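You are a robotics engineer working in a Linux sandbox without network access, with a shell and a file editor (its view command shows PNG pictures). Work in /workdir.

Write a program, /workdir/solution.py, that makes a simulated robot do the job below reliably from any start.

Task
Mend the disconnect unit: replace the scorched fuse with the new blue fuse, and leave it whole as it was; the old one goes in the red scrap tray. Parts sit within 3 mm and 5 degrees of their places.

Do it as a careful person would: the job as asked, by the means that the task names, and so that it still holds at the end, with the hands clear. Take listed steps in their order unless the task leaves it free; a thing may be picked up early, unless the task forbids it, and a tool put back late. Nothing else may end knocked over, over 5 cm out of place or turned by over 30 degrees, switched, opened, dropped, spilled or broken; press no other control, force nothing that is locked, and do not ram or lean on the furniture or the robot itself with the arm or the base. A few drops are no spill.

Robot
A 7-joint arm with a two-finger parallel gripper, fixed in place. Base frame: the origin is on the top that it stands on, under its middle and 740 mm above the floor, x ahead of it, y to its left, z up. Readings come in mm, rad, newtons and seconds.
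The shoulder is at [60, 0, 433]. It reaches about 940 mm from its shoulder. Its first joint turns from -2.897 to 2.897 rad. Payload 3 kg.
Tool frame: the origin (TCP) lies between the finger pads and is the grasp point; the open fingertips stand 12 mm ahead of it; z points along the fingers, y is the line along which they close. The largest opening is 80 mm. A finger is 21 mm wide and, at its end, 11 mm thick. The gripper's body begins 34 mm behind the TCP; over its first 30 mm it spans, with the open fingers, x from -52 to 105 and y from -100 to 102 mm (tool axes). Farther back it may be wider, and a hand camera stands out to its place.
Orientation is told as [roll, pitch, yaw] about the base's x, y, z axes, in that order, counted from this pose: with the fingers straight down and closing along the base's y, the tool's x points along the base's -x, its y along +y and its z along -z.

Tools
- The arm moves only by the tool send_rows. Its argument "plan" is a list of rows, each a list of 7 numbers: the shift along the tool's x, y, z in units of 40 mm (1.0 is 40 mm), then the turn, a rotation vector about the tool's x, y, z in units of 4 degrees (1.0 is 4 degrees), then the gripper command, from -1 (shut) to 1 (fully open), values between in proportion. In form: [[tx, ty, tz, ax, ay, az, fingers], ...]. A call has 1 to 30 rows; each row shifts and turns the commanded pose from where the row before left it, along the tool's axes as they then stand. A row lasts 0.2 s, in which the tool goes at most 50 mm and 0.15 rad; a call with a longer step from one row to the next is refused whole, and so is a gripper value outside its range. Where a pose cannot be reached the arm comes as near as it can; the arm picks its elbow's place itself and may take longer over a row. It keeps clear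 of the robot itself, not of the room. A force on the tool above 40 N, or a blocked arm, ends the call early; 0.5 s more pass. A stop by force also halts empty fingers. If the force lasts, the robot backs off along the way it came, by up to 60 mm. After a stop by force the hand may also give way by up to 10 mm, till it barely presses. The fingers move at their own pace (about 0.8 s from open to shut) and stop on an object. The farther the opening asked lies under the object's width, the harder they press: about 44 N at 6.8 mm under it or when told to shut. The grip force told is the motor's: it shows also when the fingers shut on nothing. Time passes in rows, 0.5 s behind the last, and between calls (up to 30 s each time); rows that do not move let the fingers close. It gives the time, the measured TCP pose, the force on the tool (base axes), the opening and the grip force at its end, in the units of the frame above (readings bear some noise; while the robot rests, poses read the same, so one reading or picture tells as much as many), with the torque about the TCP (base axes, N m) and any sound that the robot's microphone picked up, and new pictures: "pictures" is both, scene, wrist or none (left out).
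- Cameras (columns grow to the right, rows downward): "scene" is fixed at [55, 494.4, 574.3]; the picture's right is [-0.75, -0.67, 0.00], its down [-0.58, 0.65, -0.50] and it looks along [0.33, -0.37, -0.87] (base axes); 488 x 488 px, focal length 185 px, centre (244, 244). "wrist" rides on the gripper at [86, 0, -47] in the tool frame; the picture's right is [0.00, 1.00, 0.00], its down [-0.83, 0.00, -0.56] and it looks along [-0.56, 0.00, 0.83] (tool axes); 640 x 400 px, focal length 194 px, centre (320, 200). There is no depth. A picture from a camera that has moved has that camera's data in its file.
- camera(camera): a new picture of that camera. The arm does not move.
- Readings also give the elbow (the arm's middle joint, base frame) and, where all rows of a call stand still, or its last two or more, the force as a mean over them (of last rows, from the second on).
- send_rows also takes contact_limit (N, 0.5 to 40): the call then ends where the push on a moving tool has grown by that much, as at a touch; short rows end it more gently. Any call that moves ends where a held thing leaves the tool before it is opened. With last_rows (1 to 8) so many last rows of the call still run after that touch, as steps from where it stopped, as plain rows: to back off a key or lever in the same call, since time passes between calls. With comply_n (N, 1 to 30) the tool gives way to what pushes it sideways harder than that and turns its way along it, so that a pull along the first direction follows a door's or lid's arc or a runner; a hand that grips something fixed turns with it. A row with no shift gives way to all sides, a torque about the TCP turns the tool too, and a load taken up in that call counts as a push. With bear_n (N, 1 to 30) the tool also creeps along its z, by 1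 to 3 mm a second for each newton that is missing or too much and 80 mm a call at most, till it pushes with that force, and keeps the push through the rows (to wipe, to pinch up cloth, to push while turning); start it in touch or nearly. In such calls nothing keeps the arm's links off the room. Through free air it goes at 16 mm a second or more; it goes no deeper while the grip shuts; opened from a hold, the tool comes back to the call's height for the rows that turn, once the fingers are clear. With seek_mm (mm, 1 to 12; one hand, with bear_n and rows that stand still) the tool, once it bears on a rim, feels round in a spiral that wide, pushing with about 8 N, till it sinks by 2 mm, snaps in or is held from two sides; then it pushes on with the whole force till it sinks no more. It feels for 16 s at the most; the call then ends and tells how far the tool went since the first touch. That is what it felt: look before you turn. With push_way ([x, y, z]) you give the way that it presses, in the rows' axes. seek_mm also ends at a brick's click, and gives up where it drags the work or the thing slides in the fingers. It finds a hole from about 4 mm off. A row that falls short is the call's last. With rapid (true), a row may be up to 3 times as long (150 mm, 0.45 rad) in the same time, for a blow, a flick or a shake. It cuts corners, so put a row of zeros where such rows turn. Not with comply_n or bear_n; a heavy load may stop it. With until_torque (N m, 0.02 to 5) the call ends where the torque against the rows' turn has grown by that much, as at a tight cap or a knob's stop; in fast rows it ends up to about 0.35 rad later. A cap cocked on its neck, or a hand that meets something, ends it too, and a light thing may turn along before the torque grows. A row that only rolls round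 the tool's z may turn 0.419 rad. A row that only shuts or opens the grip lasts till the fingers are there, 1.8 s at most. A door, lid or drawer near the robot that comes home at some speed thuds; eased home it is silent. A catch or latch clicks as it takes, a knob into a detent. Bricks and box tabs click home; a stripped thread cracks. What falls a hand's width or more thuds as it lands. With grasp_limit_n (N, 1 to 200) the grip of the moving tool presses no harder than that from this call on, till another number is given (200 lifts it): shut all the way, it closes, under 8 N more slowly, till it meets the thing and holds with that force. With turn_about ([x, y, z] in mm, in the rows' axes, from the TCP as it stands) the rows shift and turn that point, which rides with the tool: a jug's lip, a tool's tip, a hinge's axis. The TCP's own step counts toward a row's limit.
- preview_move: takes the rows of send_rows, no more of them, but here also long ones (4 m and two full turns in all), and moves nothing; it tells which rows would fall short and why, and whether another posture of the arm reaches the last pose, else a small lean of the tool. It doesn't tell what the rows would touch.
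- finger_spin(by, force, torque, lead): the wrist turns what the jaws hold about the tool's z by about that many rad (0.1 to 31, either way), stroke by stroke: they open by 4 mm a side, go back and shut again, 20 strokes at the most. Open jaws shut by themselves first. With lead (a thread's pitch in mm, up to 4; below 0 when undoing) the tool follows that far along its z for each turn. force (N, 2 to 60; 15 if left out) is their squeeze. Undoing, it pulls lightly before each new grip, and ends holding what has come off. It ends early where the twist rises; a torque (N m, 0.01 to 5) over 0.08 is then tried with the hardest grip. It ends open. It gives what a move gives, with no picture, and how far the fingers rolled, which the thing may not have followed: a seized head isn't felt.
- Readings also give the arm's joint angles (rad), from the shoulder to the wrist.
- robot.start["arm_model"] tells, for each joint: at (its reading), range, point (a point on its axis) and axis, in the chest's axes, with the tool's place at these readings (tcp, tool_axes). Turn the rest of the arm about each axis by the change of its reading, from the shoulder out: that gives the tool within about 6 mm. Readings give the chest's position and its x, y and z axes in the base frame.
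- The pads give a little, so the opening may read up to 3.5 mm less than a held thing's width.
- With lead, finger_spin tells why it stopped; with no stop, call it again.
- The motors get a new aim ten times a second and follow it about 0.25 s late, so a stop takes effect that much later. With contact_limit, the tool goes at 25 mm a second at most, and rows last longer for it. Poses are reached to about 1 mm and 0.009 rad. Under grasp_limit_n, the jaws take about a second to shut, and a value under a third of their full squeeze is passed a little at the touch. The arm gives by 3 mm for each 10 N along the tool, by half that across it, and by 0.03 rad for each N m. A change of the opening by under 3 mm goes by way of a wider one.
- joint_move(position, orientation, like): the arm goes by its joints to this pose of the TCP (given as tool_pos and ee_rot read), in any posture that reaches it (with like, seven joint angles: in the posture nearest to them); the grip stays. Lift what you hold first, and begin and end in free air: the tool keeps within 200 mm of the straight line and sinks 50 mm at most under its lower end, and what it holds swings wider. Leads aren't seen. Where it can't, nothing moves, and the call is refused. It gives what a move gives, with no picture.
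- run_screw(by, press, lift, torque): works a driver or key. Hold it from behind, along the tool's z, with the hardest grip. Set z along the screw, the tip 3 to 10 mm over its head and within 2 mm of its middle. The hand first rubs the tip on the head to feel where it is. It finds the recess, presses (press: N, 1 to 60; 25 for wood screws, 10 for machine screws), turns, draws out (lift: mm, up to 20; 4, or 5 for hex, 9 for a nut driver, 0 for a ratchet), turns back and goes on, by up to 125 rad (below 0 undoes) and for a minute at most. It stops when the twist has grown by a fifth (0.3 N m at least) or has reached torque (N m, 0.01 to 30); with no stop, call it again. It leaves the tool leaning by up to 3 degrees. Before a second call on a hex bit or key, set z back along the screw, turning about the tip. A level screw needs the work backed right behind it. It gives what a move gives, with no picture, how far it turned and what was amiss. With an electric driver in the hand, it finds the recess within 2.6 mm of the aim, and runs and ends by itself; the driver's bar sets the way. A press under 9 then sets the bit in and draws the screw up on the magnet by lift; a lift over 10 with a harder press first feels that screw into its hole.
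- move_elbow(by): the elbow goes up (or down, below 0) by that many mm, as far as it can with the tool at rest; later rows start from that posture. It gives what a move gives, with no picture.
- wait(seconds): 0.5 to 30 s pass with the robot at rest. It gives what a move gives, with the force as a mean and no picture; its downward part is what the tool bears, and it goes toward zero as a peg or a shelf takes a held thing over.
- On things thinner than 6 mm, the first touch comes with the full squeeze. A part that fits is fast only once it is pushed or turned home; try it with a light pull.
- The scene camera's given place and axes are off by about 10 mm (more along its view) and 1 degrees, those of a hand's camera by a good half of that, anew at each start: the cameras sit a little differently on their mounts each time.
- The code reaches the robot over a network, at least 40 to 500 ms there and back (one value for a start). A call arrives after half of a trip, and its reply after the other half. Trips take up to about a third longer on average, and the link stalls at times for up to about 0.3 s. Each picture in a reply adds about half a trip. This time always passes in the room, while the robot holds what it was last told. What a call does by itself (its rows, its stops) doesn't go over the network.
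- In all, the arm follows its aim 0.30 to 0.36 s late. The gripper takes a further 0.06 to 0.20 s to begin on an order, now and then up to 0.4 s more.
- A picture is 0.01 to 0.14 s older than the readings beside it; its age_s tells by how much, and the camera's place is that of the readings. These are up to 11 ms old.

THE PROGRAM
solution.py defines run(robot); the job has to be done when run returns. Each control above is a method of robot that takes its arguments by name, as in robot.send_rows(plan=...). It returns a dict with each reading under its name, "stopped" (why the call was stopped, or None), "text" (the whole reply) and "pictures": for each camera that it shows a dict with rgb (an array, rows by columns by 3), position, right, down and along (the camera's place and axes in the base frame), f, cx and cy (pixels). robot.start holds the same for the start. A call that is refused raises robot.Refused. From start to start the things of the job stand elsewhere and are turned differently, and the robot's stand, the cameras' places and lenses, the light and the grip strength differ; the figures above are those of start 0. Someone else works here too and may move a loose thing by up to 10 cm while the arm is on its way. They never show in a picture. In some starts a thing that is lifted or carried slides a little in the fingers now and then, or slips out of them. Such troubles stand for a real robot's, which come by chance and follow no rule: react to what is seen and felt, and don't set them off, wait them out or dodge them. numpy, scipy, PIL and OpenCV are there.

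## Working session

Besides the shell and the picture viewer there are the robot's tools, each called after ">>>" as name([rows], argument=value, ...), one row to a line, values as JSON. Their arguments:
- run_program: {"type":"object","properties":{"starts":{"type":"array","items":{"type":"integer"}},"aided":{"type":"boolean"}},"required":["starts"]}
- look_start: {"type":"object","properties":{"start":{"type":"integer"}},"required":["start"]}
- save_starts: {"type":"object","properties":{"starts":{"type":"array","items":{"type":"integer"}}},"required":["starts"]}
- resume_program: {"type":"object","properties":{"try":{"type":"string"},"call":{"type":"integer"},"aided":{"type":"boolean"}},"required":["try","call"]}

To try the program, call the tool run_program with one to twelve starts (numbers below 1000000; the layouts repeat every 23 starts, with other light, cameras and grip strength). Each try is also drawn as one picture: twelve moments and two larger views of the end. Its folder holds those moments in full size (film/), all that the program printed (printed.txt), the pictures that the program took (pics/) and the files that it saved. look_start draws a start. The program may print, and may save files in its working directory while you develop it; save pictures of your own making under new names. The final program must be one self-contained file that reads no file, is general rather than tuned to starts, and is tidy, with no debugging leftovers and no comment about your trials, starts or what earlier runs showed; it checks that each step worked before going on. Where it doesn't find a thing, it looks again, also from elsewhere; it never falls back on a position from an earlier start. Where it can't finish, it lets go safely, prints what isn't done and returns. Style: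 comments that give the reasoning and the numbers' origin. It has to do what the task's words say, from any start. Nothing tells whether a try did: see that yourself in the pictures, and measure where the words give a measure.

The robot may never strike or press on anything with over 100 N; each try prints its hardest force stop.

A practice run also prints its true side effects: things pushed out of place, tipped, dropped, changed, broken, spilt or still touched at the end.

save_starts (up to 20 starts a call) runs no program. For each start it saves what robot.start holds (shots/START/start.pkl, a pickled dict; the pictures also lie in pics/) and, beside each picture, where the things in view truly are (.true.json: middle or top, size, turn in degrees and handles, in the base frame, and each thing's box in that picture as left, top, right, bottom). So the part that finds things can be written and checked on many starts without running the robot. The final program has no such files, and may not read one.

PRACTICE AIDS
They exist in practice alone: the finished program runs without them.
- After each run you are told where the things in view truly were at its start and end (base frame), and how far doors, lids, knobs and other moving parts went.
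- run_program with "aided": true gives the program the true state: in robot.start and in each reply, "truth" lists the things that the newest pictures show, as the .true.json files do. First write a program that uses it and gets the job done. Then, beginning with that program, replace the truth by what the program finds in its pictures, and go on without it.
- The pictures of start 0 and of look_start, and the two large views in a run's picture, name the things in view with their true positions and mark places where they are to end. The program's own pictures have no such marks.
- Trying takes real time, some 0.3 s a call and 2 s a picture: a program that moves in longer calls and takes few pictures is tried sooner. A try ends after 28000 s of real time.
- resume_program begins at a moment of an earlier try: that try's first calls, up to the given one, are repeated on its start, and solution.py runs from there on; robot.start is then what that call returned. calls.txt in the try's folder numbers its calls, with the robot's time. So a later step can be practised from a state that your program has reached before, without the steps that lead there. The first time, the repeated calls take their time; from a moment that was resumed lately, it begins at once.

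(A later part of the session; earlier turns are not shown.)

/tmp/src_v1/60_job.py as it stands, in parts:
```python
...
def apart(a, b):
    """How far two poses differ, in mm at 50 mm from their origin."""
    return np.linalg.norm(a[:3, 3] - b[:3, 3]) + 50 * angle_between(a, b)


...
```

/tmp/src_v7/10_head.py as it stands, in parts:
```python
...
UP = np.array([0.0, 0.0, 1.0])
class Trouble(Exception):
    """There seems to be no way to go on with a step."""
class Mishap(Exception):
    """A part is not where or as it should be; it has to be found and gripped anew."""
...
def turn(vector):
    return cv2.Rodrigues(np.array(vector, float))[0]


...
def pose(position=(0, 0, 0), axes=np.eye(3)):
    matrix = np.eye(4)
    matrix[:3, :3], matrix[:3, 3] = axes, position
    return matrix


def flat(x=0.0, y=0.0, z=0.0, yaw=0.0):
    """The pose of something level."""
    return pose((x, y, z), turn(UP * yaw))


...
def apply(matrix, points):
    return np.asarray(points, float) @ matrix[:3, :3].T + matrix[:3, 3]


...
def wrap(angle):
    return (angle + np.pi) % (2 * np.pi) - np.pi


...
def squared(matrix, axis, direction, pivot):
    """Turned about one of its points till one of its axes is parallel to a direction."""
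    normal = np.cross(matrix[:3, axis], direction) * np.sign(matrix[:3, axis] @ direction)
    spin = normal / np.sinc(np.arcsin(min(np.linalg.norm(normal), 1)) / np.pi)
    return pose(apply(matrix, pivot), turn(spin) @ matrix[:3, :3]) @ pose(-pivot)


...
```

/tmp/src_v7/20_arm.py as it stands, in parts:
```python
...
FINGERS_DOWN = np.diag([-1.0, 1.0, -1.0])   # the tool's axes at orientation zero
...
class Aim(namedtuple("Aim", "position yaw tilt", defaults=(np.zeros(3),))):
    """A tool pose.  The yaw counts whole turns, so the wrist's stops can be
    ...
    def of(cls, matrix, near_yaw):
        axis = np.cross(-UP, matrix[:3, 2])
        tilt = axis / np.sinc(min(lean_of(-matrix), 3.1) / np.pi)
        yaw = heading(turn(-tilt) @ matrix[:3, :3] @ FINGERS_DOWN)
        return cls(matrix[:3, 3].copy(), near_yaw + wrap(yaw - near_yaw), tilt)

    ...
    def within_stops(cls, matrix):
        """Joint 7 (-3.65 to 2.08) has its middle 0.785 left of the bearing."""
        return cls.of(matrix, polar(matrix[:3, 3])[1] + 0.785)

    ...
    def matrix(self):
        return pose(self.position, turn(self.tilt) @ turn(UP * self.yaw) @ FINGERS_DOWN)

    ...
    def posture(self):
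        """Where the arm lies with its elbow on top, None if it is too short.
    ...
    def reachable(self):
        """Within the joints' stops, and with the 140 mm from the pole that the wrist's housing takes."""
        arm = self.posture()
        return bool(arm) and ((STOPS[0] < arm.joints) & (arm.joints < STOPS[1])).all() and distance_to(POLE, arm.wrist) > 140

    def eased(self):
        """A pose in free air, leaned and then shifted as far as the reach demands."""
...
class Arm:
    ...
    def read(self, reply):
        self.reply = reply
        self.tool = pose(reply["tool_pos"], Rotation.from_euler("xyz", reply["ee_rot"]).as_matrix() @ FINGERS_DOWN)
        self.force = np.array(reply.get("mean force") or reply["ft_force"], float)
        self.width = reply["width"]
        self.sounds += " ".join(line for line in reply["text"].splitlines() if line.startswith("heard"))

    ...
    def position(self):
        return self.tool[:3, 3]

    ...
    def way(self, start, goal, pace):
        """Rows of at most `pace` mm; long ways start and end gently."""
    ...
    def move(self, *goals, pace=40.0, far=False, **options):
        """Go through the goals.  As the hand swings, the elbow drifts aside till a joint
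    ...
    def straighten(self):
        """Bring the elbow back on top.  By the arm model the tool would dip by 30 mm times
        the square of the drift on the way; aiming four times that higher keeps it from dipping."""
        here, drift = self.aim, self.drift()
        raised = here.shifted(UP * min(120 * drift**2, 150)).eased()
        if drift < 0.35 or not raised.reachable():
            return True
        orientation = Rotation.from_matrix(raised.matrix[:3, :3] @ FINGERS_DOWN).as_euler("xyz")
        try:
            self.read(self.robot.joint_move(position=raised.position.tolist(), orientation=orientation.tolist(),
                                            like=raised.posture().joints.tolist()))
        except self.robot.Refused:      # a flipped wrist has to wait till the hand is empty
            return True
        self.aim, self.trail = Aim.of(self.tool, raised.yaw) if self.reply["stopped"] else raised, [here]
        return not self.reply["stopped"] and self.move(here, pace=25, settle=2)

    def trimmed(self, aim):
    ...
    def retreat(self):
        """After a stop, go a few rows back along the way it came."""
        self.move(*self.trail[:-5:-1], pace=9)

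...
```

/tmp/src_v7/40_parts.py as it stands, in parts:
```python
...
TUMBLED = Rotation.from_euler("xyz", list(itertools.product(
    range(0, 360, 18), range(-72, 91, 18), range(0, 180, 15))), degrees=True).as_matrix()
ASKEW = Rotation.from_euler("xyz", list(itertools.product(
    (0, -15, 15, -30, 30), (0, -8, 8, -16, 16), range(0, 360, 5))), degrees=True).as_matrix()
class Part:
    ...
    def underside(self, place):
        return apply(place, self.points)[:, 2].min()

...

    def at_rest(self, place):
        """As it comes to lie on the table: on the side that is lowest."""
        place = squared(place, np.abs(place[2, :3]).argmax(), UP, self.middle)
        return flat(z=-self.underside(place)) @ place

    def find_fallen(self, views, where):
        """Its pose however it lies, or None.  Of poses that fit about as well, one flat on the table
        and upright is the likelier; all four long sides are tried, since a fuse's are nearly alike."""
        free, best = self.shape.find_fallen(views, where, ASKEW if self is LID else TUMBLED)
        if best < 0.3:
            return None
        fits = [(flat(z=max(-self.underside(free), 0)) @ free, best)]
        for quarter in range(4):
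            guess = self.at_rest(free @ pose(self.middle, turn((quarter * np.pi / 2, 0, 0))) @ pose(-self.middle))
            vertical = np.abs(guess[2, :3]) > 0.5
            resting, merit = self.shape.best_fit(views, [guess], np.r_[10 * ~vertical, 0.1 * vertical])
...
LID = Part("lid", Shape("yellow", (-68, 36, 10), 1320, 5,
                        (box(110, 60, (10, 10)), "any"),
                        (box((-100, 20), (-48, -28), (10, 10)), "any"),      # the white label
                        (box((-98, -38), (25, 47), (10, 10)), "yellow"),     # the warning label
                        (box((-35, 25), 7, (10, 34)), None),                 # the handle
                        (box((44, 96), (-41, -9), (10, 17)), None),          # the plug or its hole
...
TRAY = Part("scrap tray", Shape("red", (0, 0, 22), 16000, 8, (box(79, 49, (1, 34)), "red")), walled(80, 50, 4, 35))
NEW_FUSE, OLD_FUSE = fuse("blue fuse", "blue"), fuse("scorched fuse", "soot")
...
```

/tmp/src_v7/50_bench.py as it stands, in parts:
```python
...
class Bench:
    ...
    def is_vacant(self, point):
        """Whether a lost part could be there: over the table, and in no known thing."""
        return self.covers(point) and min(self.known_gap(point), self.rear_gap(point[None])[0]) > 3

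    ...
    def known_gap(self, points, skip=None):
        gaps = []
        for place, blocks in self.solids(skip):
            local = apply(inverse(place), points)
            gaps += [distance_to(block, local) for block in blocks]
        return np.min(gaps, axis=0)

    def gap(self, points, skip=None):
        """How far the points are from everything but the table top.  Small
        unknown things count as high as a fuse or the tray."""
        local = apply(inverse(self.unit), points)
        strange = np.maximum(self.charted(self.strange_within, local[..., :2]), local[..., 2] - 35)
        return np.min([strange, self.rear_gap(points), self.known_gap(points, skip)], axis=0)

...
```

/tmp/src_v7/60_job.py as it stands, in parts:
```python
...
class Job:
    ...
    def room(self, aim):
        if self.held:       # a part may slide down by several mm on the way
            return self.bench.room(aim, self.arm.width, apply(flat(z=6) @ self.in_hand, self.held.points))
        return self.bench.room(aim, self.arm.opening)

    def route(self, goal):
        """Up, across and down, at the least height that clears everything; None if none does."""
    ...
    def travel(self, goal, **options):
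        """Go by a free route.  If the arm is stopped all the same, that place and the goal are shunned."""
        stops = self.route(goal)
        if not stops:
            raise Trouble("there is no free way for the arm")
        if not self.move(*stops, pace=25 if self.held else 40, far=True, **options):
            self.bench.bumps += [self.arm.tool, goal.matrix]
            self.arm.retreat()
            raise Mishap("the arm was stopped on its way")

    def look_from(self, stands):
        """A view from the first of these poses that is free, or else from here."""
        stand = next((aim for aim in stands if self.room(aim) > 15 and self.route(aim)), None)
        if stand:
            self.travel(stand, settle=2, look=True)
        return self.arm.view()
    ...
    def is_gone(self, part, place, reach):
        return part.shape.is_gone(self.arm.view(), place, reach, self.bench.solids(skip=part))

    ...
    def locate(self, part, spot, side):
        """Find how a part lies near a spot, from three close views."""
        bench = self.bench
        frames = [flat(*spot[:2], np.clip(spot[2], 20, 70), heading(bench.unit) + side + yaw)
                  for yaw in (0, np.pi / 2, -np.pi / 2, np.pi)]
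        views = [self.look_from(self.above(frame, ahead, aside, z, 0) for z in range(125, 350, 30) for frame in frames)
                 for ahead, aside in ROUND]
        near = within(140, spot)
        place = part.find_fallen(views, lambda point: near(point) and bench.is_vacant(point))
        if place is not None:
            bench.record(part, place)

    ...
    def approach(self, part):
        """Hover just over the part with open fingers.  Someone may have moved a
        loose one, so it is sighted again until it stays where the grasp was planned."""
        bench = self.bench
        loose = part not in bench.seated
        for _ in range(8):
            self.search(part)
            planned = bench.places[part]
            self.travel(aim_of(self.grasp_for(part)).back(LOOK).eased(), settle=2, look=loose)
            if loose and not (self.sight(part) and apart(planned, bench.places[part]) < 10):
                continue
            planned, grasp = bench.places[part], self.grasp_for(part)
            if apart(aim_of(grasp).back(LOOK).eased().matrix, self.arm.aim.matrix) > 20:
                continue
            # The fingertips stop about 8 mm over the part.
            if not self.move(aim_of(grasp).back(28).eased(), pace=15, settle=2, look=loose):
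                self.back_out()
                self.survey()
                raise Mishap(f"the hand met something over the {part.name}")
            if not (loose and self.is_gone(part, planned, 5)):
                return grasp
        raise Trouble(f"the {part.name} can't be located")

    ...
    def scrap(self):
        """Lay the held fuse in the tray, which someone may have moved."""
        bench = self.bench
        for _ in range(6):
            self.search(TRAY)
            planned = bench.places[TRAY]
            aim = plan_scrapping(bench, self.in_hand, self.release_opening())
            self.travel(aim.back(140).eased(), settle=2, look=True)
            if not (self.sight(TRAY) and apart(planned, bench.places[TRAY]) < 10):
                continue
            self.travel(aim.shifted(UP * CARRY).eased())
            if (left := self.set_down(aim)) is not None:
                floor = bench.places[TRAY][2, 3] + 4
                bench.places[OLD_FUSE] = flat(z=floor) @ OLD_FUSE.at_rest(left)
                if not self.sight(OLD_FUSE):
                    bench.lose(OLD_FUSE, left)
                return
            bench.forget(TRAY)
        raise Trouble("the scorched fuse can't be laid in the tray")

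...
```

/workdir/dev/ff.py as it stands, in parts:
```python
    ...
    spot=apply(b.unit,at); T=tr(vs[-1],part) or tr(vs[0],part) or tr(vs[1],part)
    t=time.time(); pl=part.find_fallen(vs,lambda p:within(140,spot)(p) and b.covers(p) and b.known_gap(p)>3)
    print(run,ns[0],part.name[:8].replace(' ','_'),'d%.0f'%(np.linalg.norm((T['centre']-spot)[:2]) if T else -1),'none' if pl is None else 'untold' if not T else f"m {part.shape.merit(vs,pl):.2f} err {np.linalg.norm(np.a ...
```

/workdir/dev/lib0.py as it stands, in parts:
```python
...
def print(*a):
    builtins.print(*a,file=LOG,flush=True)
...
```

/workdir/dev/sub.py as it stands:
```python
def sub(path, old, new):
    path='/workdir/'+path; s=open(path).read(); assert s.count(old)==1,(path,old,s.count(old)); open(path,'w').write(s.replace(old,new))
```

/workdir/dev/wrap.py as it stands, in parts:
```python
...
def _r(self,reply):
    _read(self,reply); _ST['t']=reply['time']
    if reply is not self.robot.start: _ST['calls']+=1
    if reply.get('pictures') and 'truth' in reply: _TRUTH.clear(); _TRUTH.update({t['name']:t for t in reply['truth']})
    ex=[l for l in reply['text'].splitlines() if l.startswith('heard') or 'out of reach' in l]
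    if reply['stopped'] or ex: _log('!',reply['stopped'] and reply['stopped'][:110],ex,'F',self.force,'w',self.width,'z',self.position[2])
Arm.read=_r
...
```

```bash
cd /workdir; grep -n -A22 'INJECT scorched' runs/039_start70/log.txt | cut -c1-260; grep -n '!' runs/039_start70/log.txt | cut -c1-400 | head -20; sed -n 72,82p runs/039_start70/calls.txt | cut -c1-300
```

```text
77: 240.3 c71   INJECT scorched fuse [-29.4   -8.75   0.  ] [ -6.32 -28.2    0.  ] 98.50068417735517
78- 251.6 c77   survey
79- 255.5 c78     ! None ['out of reach, approached as far as the arm can: row 10 (row 10: joint 5, 6 at its end (1 is at the shoulder); short by 25.0 mm and 0.105 rad)'] F [ 0.2 -0.3  0.8] w 44.3 z 318.1
80- 257.9 c79     EXC Mishap('the arm was stopped on its way')
81- 257.9 c79   survey
82- 259.7 c80     ! None ['out of reach, approached as far as the arm can: row 4 (row 4: joint 5, 6 at its end (1 is at the shoulder); short by 14.0 mm and 0.0 rad)'] F [ 0.9 -0.6 -0.5] w 44.3 z 345.5
83- 262.4 c81     EXC Mishap('the arm was stopped on its way')
84- 262.4 c81   survey
85- 264.1 c82     ! None ['out of reach, approached as far as the arm can: row 3 (row 3: joint 5, 6 at its end (1 is at the shoulder); short by 10.0 mm and 0.0 rad)'] F [ 0.2 -0.2  0.4] w 44.3 z 345.6
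86- 266.7 c83     EXC Mishap('the arm was stopped on its way')
87- 266.7 c83   survey
88- 267.8 c84     view 20 drift 0.00 miss [-0.1 -1.2  0.1 -0.3  0.   0. ]
89- 269.7 c85     ! None ['out of reach, approached as far as the arm can: row 3 (row 3: joint 5, 6 at its end (1 is at the shoulder); short by 9.0 mm and 0.0 rad)'] F [ 0.5 -0.5 -0.2] w 44.3 z 347.3
90- 272.4 c86     EXC Mishap('the arm was stopped on its way')
91- 272.4 c86   survey
92- 273.5 c87     view 21 drift 0.00 miss [-0.  -2.1  1.3  0.   0.1 -0.2]
93- 275.5 c88     ! None ['out of reach, approached as far as the arm can: row 3 (row 3: joint 5, 6 at its end (1 is at the shoulder); short by 8.0 mm and 0.0 rad)'] F [0.6 0.1 0.5] w 44.3 z 347.3
94- 278.2 c89     EXC Mishap('the arm was stopped on its way')
95- 278.2 c89   survey
96- 279.3 c90     view 22 drift 0.00 miss [-0.2 -0.4  0.9 -0.   0.  -0.1]
97- 281.3 c91     ! None ['out of reach, approached as far as the arm can: row 3 (row 3: joint 5, 6 at its end (1 is at the shoulder); short by 10.0 mm and 0.0 rad)'] F [0.6 0.3 0. ] w 44.3 z 346.9
98- 284.0 c92     EXC Mishap('the arm was stopped on its way')
99- 284.0 c92   survey
16:  76.8 c18     ! None ['heard: pop'] F [-0.2 -0.3  0.1] w 13.4 z 98.8
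49: 176.2 c45       ! stopped in row 13: the force on the tool changed by as much as was asked; the commanded pose now lies on the r [] F [-0.1  0.6  0.5] w 13.3 z 44.7
58: 199.0 c55     ! None ['heard: pop'] F [ 0.6  0.3 -1.4] w 13.8 z 82.0
64: 213.9 c60       ! stopped in row 12: the force on the tool changed by as much as was asked; the commanded pose now lies on the r [] F [-0.5 -0.1  1.6] w 13.8 z 26.1
73: 238.0 c70     ! None ['heard: pop'] F [-0.3  0.6 -1.6] w 25.6 z 54.1
79: 255.5 c78     ! None ['out of reach, approached as far as the arm can: row 10 (row 10: joint 5, 6 at its end (1 is at the shoulder); short by 25.0 mm and 0.105 rad)'] F [ 0.2 -0.3  0.8] w 44.3 z 318.1
82: 259.7 c80     ! None ['out of reach, approached as far as the arm can: row 4 (row 4: joint 5, 6 at its end (1 is at the shoulder); short by 14.0 mm and 0.0 rad)'] F [ 0.9 -0.6 -0.5] w 44.3 z 345.5
85: 264.1 c82     ! None ['out of reach, approached as far as the arm can: row 3 (row 3: joint 5, 6 at its end (1 is at the shoulder); short by 10.0 mm and 0.0 rad)'] F [ 0.2 -0.2  0.4] w 44.3 z 345.6
89: 269.7 c85     ! None ['out of reach, approached as far as the arm can: row 3 (row 3: joint 5, 6 at its end (1 is at the shoulder); short by 9.0 mm and 0.0 rad)'] F [ 0.5 -0.5 -0.2] w 44.3 z 347.3
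93: 275.5 c88     ! None ['out of reach, approached as far as the arm can: row 3 (row 3: joint 5, 6 at its end (1 is at the shoulder); short by 8.0 mm and 0.0 rad)'] F [0.6 0.1 0.5] w 44.3 z 347.3
97: 281.3 c91     ! None ['out of reach, approached as far as the arm can: row 3 (row 3: joint 5, 6 at its end (1 is at the shoulder); short by 10.0 mm and 0.0 rad)'] F [0.6 0.3 0. ] w 44.3 z 346.9
101: 287.1 c94     ! None ['out of reach, approached as far as the arm can: row 3 (row 3: joint 5, 6 at its end (1 is at the shoulder); short by 10.0 mm and 0.0 rad)'] F [-0.3 -0.7 -0.2] w 44.3 z 345.6
105: 292.8 c97     ! None ['out of reach, approached as far as the arm can: row 3 (row 3: joint 5, 6 at its end (1 is at the shoulder); short by 9.0 mm and 0.0 rad)'] F [ 0.  -0.6 -0.3] w 44.3 z 346.8
109: 298.6 c100    ! None ['out of reach, approached as far as the arm can: row 3 (row 3: joint 5, 6 at its end (1 is at the shoulder); short by 9.0 mm and 0.0 rad)'] F [ 0.4  1.  -0.4] w 44.3 z 347.1
120: 334.6 c103    ! None ['out of reach, approached as far as the arm can: row 5 (row 5: joint 5, 6 at its end (1 is at the shoulder); short by 1.0 mm and 0.087 rad)'] F [-0.4 -0.7 -0.1] w 44.3 z 281.8
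131: 369.6 c106    ! None ['out of reach, approached as far as the arm can: row 3 (row 3: joint 5, 6 at its end (1 is at the shoulder); short by 10.0 mm and 0.0 rad)'] F [-0.1  0.3 -0.8] w 44.3 z 345.2
72 242.9 s send_rows
73 244.8 s send_rows
74 246.5 s send_rows
75 248.4 s send_rows
76 249.3 s send_rows
77 251.6 s send_rows
78 255.5 s send_rows
79 257.9 s send_rows
80 259.7 s send_rows
81 262.4 s send_rows
82 264.1 s send_rows
```

```bash
cd /workdir; grep -n -A70 'INJECT scorched' runs/039_start68/log.txt | cut -c1-200; grep -n -B3 -A22 'c188 ' runs/039_start72/log.txt | cut -c1-330
```

```text
87: 270.2 c80   INJECT scorched fuse [-4.56 20.35  0.  ] [22.9  -0.43  0.  ] 92.55246132591567
88- 281.9 c86   survey
89- 292.9 c89     straighten 1.88 -> 0.08 True 6.9s [-0.94  0.09  1.88  2.41 -0.12  0.76  0.24] [-0.6 -0.1  0.1  0.2 -0.  -0.2]
90- 294.2 c90     view 24 drift 0.08 miss [-0.5 -0.1  0.   0.2 -0.  -0.2]
91- 299.8 c92     view 25 drift 0.14 miss [ 0.  -0.4 -0.1 -0.2 -0.1  0.2]
92- 303.0 c93     view 26 drift 0.10 miss [-0.1 -0.2  0.5 -0.1 -0.1 -0.3]
93- 303.0 c93     -> 
94-            lid [-168.4  236.     0.    59.7] truth-est [-0.  -0.2  0. ] yaw 0.3 
95-            yellow fuse [239.6 -49.6   0.   -0.1] truth-est [ 1.  -0.1  0. ] yaw 0.1 
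96-            green fuse [239.  110.2   0.    1.8] truth-est [ 1.5 -0.2  0. ] yaw -1.8 
97-            blue fuse [ -79.  -111.1    0.   -68. ] truth-est [-0.1 -0.7  0. ] yaw 0.0 
98-            service plug [202.2  32.    0.    0.6] truth-est [0.9 1.  0. ] yaw -0.6 
99-            scrap tray [-12.5 150.7   0.   -3.7] truth-est [-0.1  0.4  0.5] yaw 0.7
100- 303.0 c93   locate scorched fuse
101- 343.4 c98     straighten 0.35 -> 0.03 True 3.1s [ 0.52  0.19  0.31  2.66 -0.19  0.3   0.22] [-0.1  0.   0.3  0.1  0.2  0.1]
102- 344.6 c99     view 27 drift 0.03 miss [-0.1  0.   0.2  0.1  0.2  0.1]
103- 347.1 c100    view 28 drift 0.01 miss [ 0.1 -0.1 -0.4  0.1  0.2  0.1]
104- 349.8 c101    view 29 drift 0.03 miss [-0.5  0.1  0.7  0.1  0.2  0.1]
105- 349.8 c101    find_fallen support 0.53
106- 349.8 c101    -> at [-20.  24.  55.] [-17.4  28.3   0.   -0.    0.    1.5] truth-est [-0.2  0.5 10. ] yaw -0.5 tilt 10 vs 0
107- 349.8 c101  take scorched fuse
108- 349.8 c101    approach scorched fuse
109- 386.6 c104      sight scorched fuse
110- 386.6 c104        view 30 drift 0.00 miss [-0.1  0.2 -0.3 -0.1  0.2 -0. ]
111- 386.6 c104        there 79 of 202
112- 386.6 c104        -> True [-17.4  28.3   0.   -0.    0.    1.5] truth-est [-0.2  0.5 10. ] yaw -0.5 tilt 10 vs 0
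113- 403.0 c105      view 31 drift 0.00 miss [-0.1 -0.2  1.1 -0.1  0.2 -0. ]
114- 403.0 c105      gone 17 of 202
115- 418.9 c106      sight scorched fuse
116- 418.9 c106        view 32 drift 0.00 miss [-0.1  0.1  0.1 -0.1  0.2 -0. ]
117- 418.9 c106        there 67 of 202
118- 418.9 c106        -> True [-17.4  28.3   0.   -0.    0.    1.5] truth-est [-0.2  0.5 10. ] yaw -0.5 tilt 10 vs 0
119- 436.5 c107      view 33 drift 0.00 miss [-0.4  0.4  0.1 -0.   0.1 -0. ]
120- 436.5 c107      gone 23 of 202
121- 451.4 c108      sight scorched fuse
122- 451.4 c108        view 34 drift 0.00 miss [ 0.5  0.2  0.6 -0.   0.1 -0. ]
123- 451.4 c108        there 69 of 202
124- 451.4 c108        -> True [-17.4  28.3   0.   -0.    0.    1.5] truth-est [-0.2  0.5 10. ] yaw -0.5 tilt 10 vs 0
125- 465.4 c109      view 35 drift 0.00 miss [ 0.4 -0.4  0.2 -0.   0.1 -0. ]
126- 465.4 c109      gone 20 of 202
127- 480.5 c110      sight scorched fuse
128- 480.5 c110        view 36 drift 0.00 miss [ 0.5 -0.2 -0.6 -0.   0.1 -0. ]
129- 480.5 c110        there 68 of 202
130- 480.5 c110        -> True [-17.4  28.3   0.   -0.    0.    1.5] truth-est [-0.2  0.5 10. ] yaw -0.5 tilt 10 vs 0
131- 495.8 c111      view 37 drift 0.00 miss [ 0.3  0.4  0.1 -0.   0.1 -0. ]
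132- 495.8 c111      gone 21 of 202
133- 510.9 c112      sight scorched fuse
134- 510.9 c112        view 38 drift 0.00 miss [-0.3 -0.6 -0.3 -0.   0.1 -0. ]
135- 510.9 c112        there 78 of 202
136- 510.9 c112        -> True [-17.4  28.3   0.   -0.    0.    1.5] truth-est [-0.2  0.5 10. ] yaw -0.5 tilt 10 vs 0
137- 525.8 c113      view 39 drift 0.00 miss [ 0.4  0.5 -0.6 -0.   0.1 -0. ]
138- 525.8 c113      gone 27 of 202
139- 537.5 c114      sight scorched fuse
140- 537.5 c114        view 40 drift 0.00 miss [-0.  -0.5 -0.  -0.   0.1 -0. ]
141- 537.5 c114        there 73 of 202
142- 537.5 c114        -> True [-17.4  28.3   0.   -0.    0.    1.5] truth-est [-0.2  0.5 10. ] yaw -0.5 tilt 10 vs 0
143- 552.0 c115      view 41 drift 0.00 miss [ 0.6  0.6  0.3 -0.   0.1 -0. ]
144- 552.0 c115      gone 18 of 202
145- 567.4 c116      sight scorched fuse
146- 567.4 c116        view 42 drift 0.00 miss [ 0.7 -0.   0.3 -0.   0.1 -0. ]
147- 567.4 c116        there 81 of 202
148- 567.4 c116        -> True [-17.4  28.3   0.   -0.    0.    1.5] truth-est [-0.2  0.5 10. ] yaw -0.5 tilt 10 vs 0
149- 583.6 c117      view 43 drift 0.00 miss [ 1.  -0.3 -0.4 -0.   0.1 -0. ]
150- 583.6 c117      gone 18 of 202
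151- 597.1 c118      sight scorched fuse
152- 597.1 c118        view 44 drift 0.00 miss [ 0.9 -0.6 -0.  -0.   0.1 -0. ]
153- 597.1 c118        there 69 of 202
154- 597.1 c118        -> True [-17.4  28.3   0.   -0.    0.    1.5] truth-est [-0.2  0.5 10. ] yaw -0.5 tilt 10 vs 0
155- 610.9 c119      view 45 drift 0.00 miss [ 0.8  0.7  0.4 -0.   0.1 -0. ]
156- 610.9 c119      gone 20 of 202
157- 610.9 c119      EXC Trouble("the scorched fuse can't be located")
212- 614.1 c184      view 51 drift 0.00 miss [-1.   0.2 -1.1 -0.   0.1  0.1]
213- 614.1 c184      there 69 of 71
214- 614.1 c184      -> cost 60 w 14.0 spare 5 roll 0 tool in part [-27.6   0.   41.2  -0.  -64.4   0. ]
215: 624.8 c188    check_hold
216: 624.8 c188      -> False hold [-24.6   0.   -4.5   0.   64.4   0. ] truth-est [-0.4 -0.5  1. ] yaw -0.2 tilt 99 vs 99 w 12.7 T (array([ 3.1, -0.5, 31.7]), 99)
217: 624.8 c188  seat
218: 624.8 c188    park
219- 635.7 c190      ! None ["out of reach, approached as far as the arm can: row 5 (row 5: the arm would meet the robot's body; short by 9.0 mm and 0.0 rad)"] F [ 0.3 -0.4 -1.6] w 12.7 z 360.6
220- 637.7 c191      EXC Mishap('the arm was stopped on its way')
221- 637.7 c191    EXC Mishap('the arm was stopped on its way')
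222- 637.7 c191  park
223- 642.4 c192    ! None ["out of reach, approached as far as the arm can: row 11 (row 11: the arm would meet the robot's body; short by 4.0 mm and 0.0 rad)"] F [ 0.3 -0.2 -0.2] w 12.7 z 364.4
224- 644.6 c193    EXC Mishap('the arm was stopped on its way')
225- 644.6 c193  park
226- 648.1 c194    ! None ["out of reach, approached as far as the arm can: row 4 (row 4: the arm would meet the robot's body; short by 5.0 mm and 0.0 rad)"] F [-0.1 -0.2 -1.4] w 12.7 z 365.4
227- 650.2 c195    EXC Mishap('the arm was stopped on its way')
228- 650.2 c195  park
229- 653.9 c196    ! None ["out of reach, approached as far as the arm can: row 5 (row 5: the arm would meet the robot's body; short by 25.0 mm and 0.0 rad)"] F [ 0.  -0.6  0.5] w 12.7 z 362.2
230- 656.1 c197    EXC Mishap('the arm was stopped on its way')
231- 656.1 c197  park
232- 664.1 c198    set_down
233- 670.2 c200      ! stopped in row 12: the force on the tool changed by as much as was asked; the commanded pose now lies on the r [] F [0.6 0.7 0.6] w 12.7 z 50.1
234- 670.2 c200      release
235- 677.5 c204      -> True [-214.5  -88.    51.1    0.   -50.    -0. ] lean 50 left at 14
236- 677.5 c204  survey
237- 686.6 c207    straighten 0.50 -> 0.16 True 3.7s [ 0.87  0.11  0.5   2.26 -0.07  0.79 -0.16] [-0.4 -1.1 -0.7 -0.1 -0.1  0. ]
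238- 687.7 c208    view 52 drift 0.16 miss [-0.4 -1.1 -0.8 -0.1 -0.1  0. ]
239- 696.1 c212    straighten 0.37 -> 0.01 True 2.8s [ 1.11  0.57  0.37  1.59 -0.22  1.02 -1.61] [ 0.4 -0.   0.4  0.1  0.1 -0.1]
240- 697.3 c213    view 53 drift 0.01 miss [ 0.3 -0.   0.3  0.1  0.1 -0.1]
```

```bash
cd /workdir; cat dev/restore.py dev/t28.py; cat build.sh; cat > solution.py <<'E'
import numpy as np
def run(robot):
    print(robot.start['joint angles'], robot.start['tool_pos'], robot.start['ee_rot'], robot.start['elbow'])
E
```

```text
# ===== restore a job's state from an earlier dev run =====
def restore(robot,runname,n):
    import pickle
    job=Job(robot); load=lambda k:pickle.load(open(f'/workdir/runs/{runname}/v{k:03d}.pkl','rb'))
    d=load(n); job.arm.mount=d['mount']; job.arm.gains=d.get('gains',np.ones(3)); P={p.name:p for p in (LID,PLUG,TRAY,NEW_FUSE,OLD_FUSE)+SPARES}
    b=job.bench=Bench(d['unit']); first=next(k for k in range(1,30) if load(k)['unit'] is not None); views=[]
    for k in (first-5,first-4,first-3):
        e=load(k); v=View(job.arm,e['pic']); v.tool,v.width=e['tool'],e['width']; views.append(v)
    b.places.update({P[k]:m for k,m in load(first)['places'].items()}); b.chart(views)
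    b.places={P[k]:m for k,m in d['places'].items()}
    b.seated={p for p in b.places if p.seat is not None and apart(b.places[p],b.unit@p.seat)<0.01}
    return job
def _run(robot):
    job=restore(robot,'034_start28',34); job.bench.places[NEW_FUSE]=job.bench.unit@NEW_FUSE.seat; job.bench.seated.add(NEW_FUSE)
    job.bench.places[LID]=job.bench.unit@flat(-215.8,224.2,0,-np.pi/4); job.bench.forget(LID)
    try: job.persist(job.shift, LID, job.seat, job.is_seated); job.persist(job.shift, PLUG, job.seat, job.is_seated)
    except (Trouble,Mishap) as e: print(e)
    job.withdraw()
#!/bin/sh
# build.sh [dev ["SALT=..;CHANCE={..};SPREAD=..;TILT=.."]]
cd /workdir; cat src/[1-8]*.py > solution.py; [ "$1" = dev ] && cat dev/wrap.py >> solution.py
[ -n "$2" ] && { echo "$2" >> solution.py; cat dev/inject.py >> solution.py; }
python -m py_compile solution.py && wc -l solution.py
```

>>> resume_program(try="039_start70", call=77, aided=true)

```text
start 70: the program ran to its end; ended at 251 s after 0 calls; force stops 0; side effects: none; picture: runs/040_start70/film.png
truly, at the start (base frame, mm): blue fuse middle [374.0, 443.0, 15.0], turned -98.0 degrees; grey lid middle [431.0, 247.0, 61.0], turned 45.0 degrees; orange service plug middle [499.0, 279.0, 63.0], turned 45.0 degrees; red scrap tray top [244.0, 239.0, 4.0], turned 46.0 degrees
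truly, at the end (base frame, mm): blue fuse middle [374.0, 443.0, 15.0], turned -98.0 degrees; grey lid middle [425.0, 610.0, 17.0], turned 15.0 degrees; orange service plug middle [561.0, 423.0, 23.0], turned 135.0 degrees; scorched fuse middle [397.0, 224.0, 29.0], turned 171.0 degrees; red scrap tray top [244.0, 239.0, 4.0], turned 46.0 degrees; red scrap tray middle [244.0, 239.0, 18.0], turned 46.0 degrees; leaflet middle [83.0, 431.0, 133.0], turned 40.0 degrees; green fuse middle [523.0, 495.0, 15.0], turned 45.0 degrees; yellow fuse middle [636.0, 382.0, 15.0], turned 45.0 degrees
[1.564, 0.532, -0.449, 2.831, 0.817, -0.379, -0.391] [352.5, 216.2, 138.3] [-0.433, -0.263, 0.838] [99.2, 226.1, 668.5]
```

>>> resume_program(try="039_start70", call=79, aided=true)

```text
start 70: the program ran to its end; ended at 257 s after 0 calls; force stops 0; side effects: none; picture: runs/041_start70/film.png
truly, at the start (base frame, mm): blue fuse middle [374.0, 443.0, 15.0], turned -98.0 degrees; grey lid middle [431.0, 247.0, 61.0], turned 45.0 degrees; orange service plug middle [499.0, 279.0, 63.0], turned 45.0 degrees; red scrap tray top [244.0, 239.0, 4.0], turned 46.0 degrees
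truly, at the end (base frame, mm): blue fuse middle [374.0, 443.0, 15.0], turned -98.0 degrees; grey lid middle [425.0, 610.0, 17.0], turned 15.0 degrees; orange service plug middle [561.0, 423.0, 23.0], turned 135.0 degrees; scorched fuse middle [397.0, 224.0, 29.0], turned 171.0 degrees; red scrap tray top [244.0, 239.0, 4.0], turned 46.0 degrees; red scrap tray middle [244.0, 239.0, 18.0], turned 46.0 degrees; leaflet middle [83.0, 431.0, 133.0], turned 40.0 degrees; green fuse middle [523.0, 495.0, 15.0], turned 45.0 degrees; yellow fuse middle [636.0, 382.0, 15.0], turned 45.0 degrees
[2.243, 0.264, -1.269, 2.492, 2.618, -0.447, -2.452] [352.9, 215.2, 284.9] [-0.431, -0.262, 0.838] [53.9, 131.0, 731.5]
```

```bash
cd /workdir; cat dev/sub.py; python3 - <<'E'
exec(open('dev/sub.py').read())
sub('src/20_arm.py','''        if drift < 0.35 or not raised.reachable():
            return True
        orientation = Rotation.from_matrix(raised.matrix[:3, :3] @ FINGERS_DOWN).as_euler("xyz")
        try:
            self.read(self.robot.joint_move(position=raised.position.tolist(), orientation=orientation.tolist(),
                                            like=raised.posture().joints.tolist()))
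        except self.robot.Refused:      # a flipped wrist has to wait till the hand is empty
            return True
        self.aim, self.trail = Aim.of(self.tool, raised.yaw) if self.reply["stopped"] else raised, [here]
        return not self.reply["stopped"] and self.move(here, pace=25, settle=2)
''','''        if drift < 0.35 or not self.by_joints(raised):
            return True
        return not self.reply["stopped"] and self.move(here, pace=25, settle=2)

    def by_joints(self, aim):
        """Go to a pose and have the elbow on top there.  False if nothing moved."""
        if not aim.reachable():
            return False
        orientation = Rotation.from_matrix(aim.matrix[:3, :3] @ FINGERS_DOWN).as_euler("xyz")
        try:
            self.read(self.robot.joint_move(position=aim.position.tolist(), orientation=orientation.tolist(),
                                            like=aim.posture().joints.tolist()))
        except self.robot.Refused:      # a flipped wrist has to wait till the hand is empty
            return False
        self.aim, self.trail = Aim.of(self.tool, aim.yaw) if self.reply["stopped"] else aim, [self.aim]
        return True
''')
sub('src/60_job.py','''        """Go by a free route.  If the arm is stopped all the same, that place and the goal are shunned."""
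        stops = self.route(goal)
        if not stops:
            raise Trouble("there is no free way for the arm")
        if not self.move(*stops, pace=25 if self.held else 40, far=True, **options):
            self.bench.bumps += [self.arm.tool, goal.matrix]
            self.arm.retreat()
            raise Mishap("the arm was stopped on its way")
''','''        """Go by a free route.  If the arm is stopped all the same, that place and the goal are
        shunned.  With the hand leaned, the wrist may have run into its stops, and is unwound."""
        arm, stops = self.arm, self.route(goal)
        if not stops:
            raise Trouble("there is no free way for the arm")
        if not self.move(*stops, pace=25 if self.held else 40, far=True, **options):
            self.bench.bumps += [arm.tool, goal.matrix]
            cramped = not arm.reply["stopped"]
            arm.retreat()
            upright = Aim.within_stops(Aim(arm.position + UP * 50, arm.aim.yaw).matrix).eased()
            if cramped and all(self.room(aim, shun=False) > 50 for aim in arm.way(arm.aim, upright, 30)[1:]):
                arm.by_joints(upright)
            raise Mishap("the arm was stopped on its way")
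''')
E
grep -n "bumps" src/*.py
```

```text
def sub(path, old, new):
    path='/workdir/'+path; s=open(path).read(); assert s.count(old)==1,(path,old,s.count(old)); open(path,'w').write(s.replace(old,new))
src/50_bench.py:18:        self.bumps = []         # tool poses at which the arm was stopped, or on the way to which
src/50_bench.py:121:        if hand[:, 2].min() < 0 or not aim.reachable() or any(apart(tool, bump) < 40 for bump in self.bumps):
src/60_job.py:65:            self.bench.bumps += [arm.tool, goal.matrix]
src/60_job.py:406:                    self.bench.bumps.clear()
```

```bash
cd /workdir; python3 - <<'E'
exec(open('dev/sub.py').read())
sub('src/60_job.py','''            self.bench.bumps += [arm.tool, goal.matrix]
            cramped = not arm.reply["stopped"]
            arm.retreat()
            upright = Aim.within_stops(Aim(arm.position + UP * 50, arm.aim.yaw).matrix).eased()
            if cramped and all(self.room(aim, shun=False) > 50 for aim in arm.way(arm.aim, upright, 30)[1:]):
                arm.by_joints(upright)
            raise Mishap("the arm was stopped on its way")
''','''            bump, cramped = arm.tool, not arm.reply["stopped"]
            arm.retreat()
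            upright = Aim(arm.position + UP * 50, arm.aim.yaw).eased()
            if cramped and self.room(upright) > 50:
                arm.by_joints(upright)
            self.bench.bumps += [bump, goal.matrix]
            raise Mishap("the arm was stopped on its way")
''')
sub('src/60_job.py','''        loose = part not in bench.seated
        for _ in range(8):''','''        loose, doubted = part not in bench.seated, np.eye(4)
        for _ in range(8):''')
sub('src/60_job.py','''            if not (loose and self.is_gone(part, planned, 5)):
                return grasp
''','''            # If it seemed gone before and was then sighted in the same place, the fingers have to tell.
            if not (loose and apart(planned, doubted) > 3 and self.is_gone(part, planned, 5)):
                return grasp
            doubted = planned
''')
sub('src/60_job.py','''bench.is_vacant(point))
        if place is not None:''','''bench.is_vacant(point), bench.floor)
        if place is not None:''')
sub('src/40_parts.py','''    def at_rest(self, place):
        """As it comes to lie on the table: on the side that is lowest."""
        place = squared(place, np.abs(place[2, :3]).argmax(), UP, self.middle)
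        return flat(z=-self.underside(place)) @ place

    def find_fallen(self, views, where):
        """Its pose however it lies, or None.  Of poses that fit about as well, one flat on the table
        and upright is the likelier; all four long sides are tried, since a fuse's are nearly alike."""
        free, best = self.shape.find_fallen(views, where, ASKEW if self is LID else TUMBLED)
        if best < 0.3:
            return None
        fits = [(flat(z=max(-self.underside(free), 0)) @ free, best)]
        for quarter in range(4):
            guess = self.at_rest(free @ pose(self.middle, turn((quarter * np.pi / 2, 0, 0))) @ pose(-self.middle))
''','''    def at_rest(self, place, floor=0):
        """As it comes to lie on something flat: on the side that is lowest."""
        place = squared(place, np.abs(place[2, :3]).argmax(), UP, self.middle)
        return flat(z=floor - self.underside(place)) @ place

    def find_fallen(self, views, where, floor_under):
        """Its pose however it lies, or None.  Of poses that fit about as well, one that lies flat and
        upright is the likelier; all four long sides are tried, since a fuse's are nearly alike."""
        free, best = self.shape.find_fallen(views, where, ASKEW if self is LID else TUMBLED)
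        if best < 0.3:
            return None
        fits = [(flat(z=max(-self.underside(free), 0)) @ free, best)]
        floor = 0 if self is LID else floor_under(apply(free, self.middle))
        for quarter in range(4):
            rolled = free @ pose(self.middle, turn((quarter * np.pi / 2, 0, 0))) @ pose(-self.middle)
            guess = self.at_rest(rolled, floor)
''')
sub('src/50_bench.py','''    def gap(self, points, skip=None):''','''    def floor(self, point):
        """The height of the table or the known thing under a point."""
        heights = np.arange(0, point[2])
        return heights[self.known_gap(np.array([(*point[:2], z) for z in heights]).reshape(-1, 3)) < 0.01].max(initial=0)

    def gap(self, points, skip=None):''')
sub('src/60_job.py','''                floor = bench.places[TRAY][2, 3] + 4
                bench.places[OLD_FUSE] = flat(z=floor) @ OLD_FUSE.at_rest(left)
''','''                bench.places[OLD_FUSE] = OLD_FUSE.at_rest(left, floor=4)
''')
sub('dev/ff.py',"b.known_gap(p)>3)","b.known_gap(p)>3,b.floor)")
sub('dev/wrap.py',"'z',self.position[2])","'z',self.position[2],'q',reply['joint angles'] if 'out of reach' in reply['text'] else '')")
E
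./build.sh; OMP_NUM_THREADS=1 python3 dev/ff.py 039_start68 039_start70 039_start63 039_start64
```

```text
1543 solution.py
039_start68 11 service_ d8 none 6s
039_start68 14 service_ d36 m 0.73 err 0.2 tilt 0/0 10s
039_start68 27 scorched d5 m 0.60 err 1.6 tilt 0/10 16s
039_start70 11 service_ d6 m 0.57 err 0.9 tilt 65/67 7s
039_start63 11 service_ d6 m 0.87 err 1.4 tilt 108/109 4s
039_start63 19 service_ d6 m 0.44 err 2.9 tilt 103/109 13s
039_start63 27 service_ d2 m 0.85 err 0.4 tilt 0/0 5s
039_start63 36 scorched d0 m 0.72 err 2.4 tilt 4/5 14s
039_start63 44 scorched d0 m 0.74 err 1.7 tilt 5/5 14s
039_start63 52 scorched d1 m 0.73 err 1.9 tilt 5/4 13s
039_start64 15 scorched d1 m 0.75 err 0.4 tilt 92/90 12s
039_start64 23 scorched d4 m 0.59 err 1.5 tilt 32/78 12s
039_start64 31 scorched d3 none 11s
039_start64 34 scorched d6 none 12s
039_start64 37 scorched d1 none 7s
039_start64 43 scorched d4 m 0.68 err 1.1 tilt 81/79 23s
039_start64 51 scorched d5 none 16s
039_start64 54 scorched d9 m 0.57 err 1.7 tilt 144/80 14s
039_start64 62 scorched d3 m 0.58 err 3.0 tilt 32/85 13s
039_start64 70 scorched d2 m 0.74 err 0.4 tilt 91/87 13s
039_start64 80 scorched d1 m 0.84 err 0.6 tilt 90/90 15s
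```

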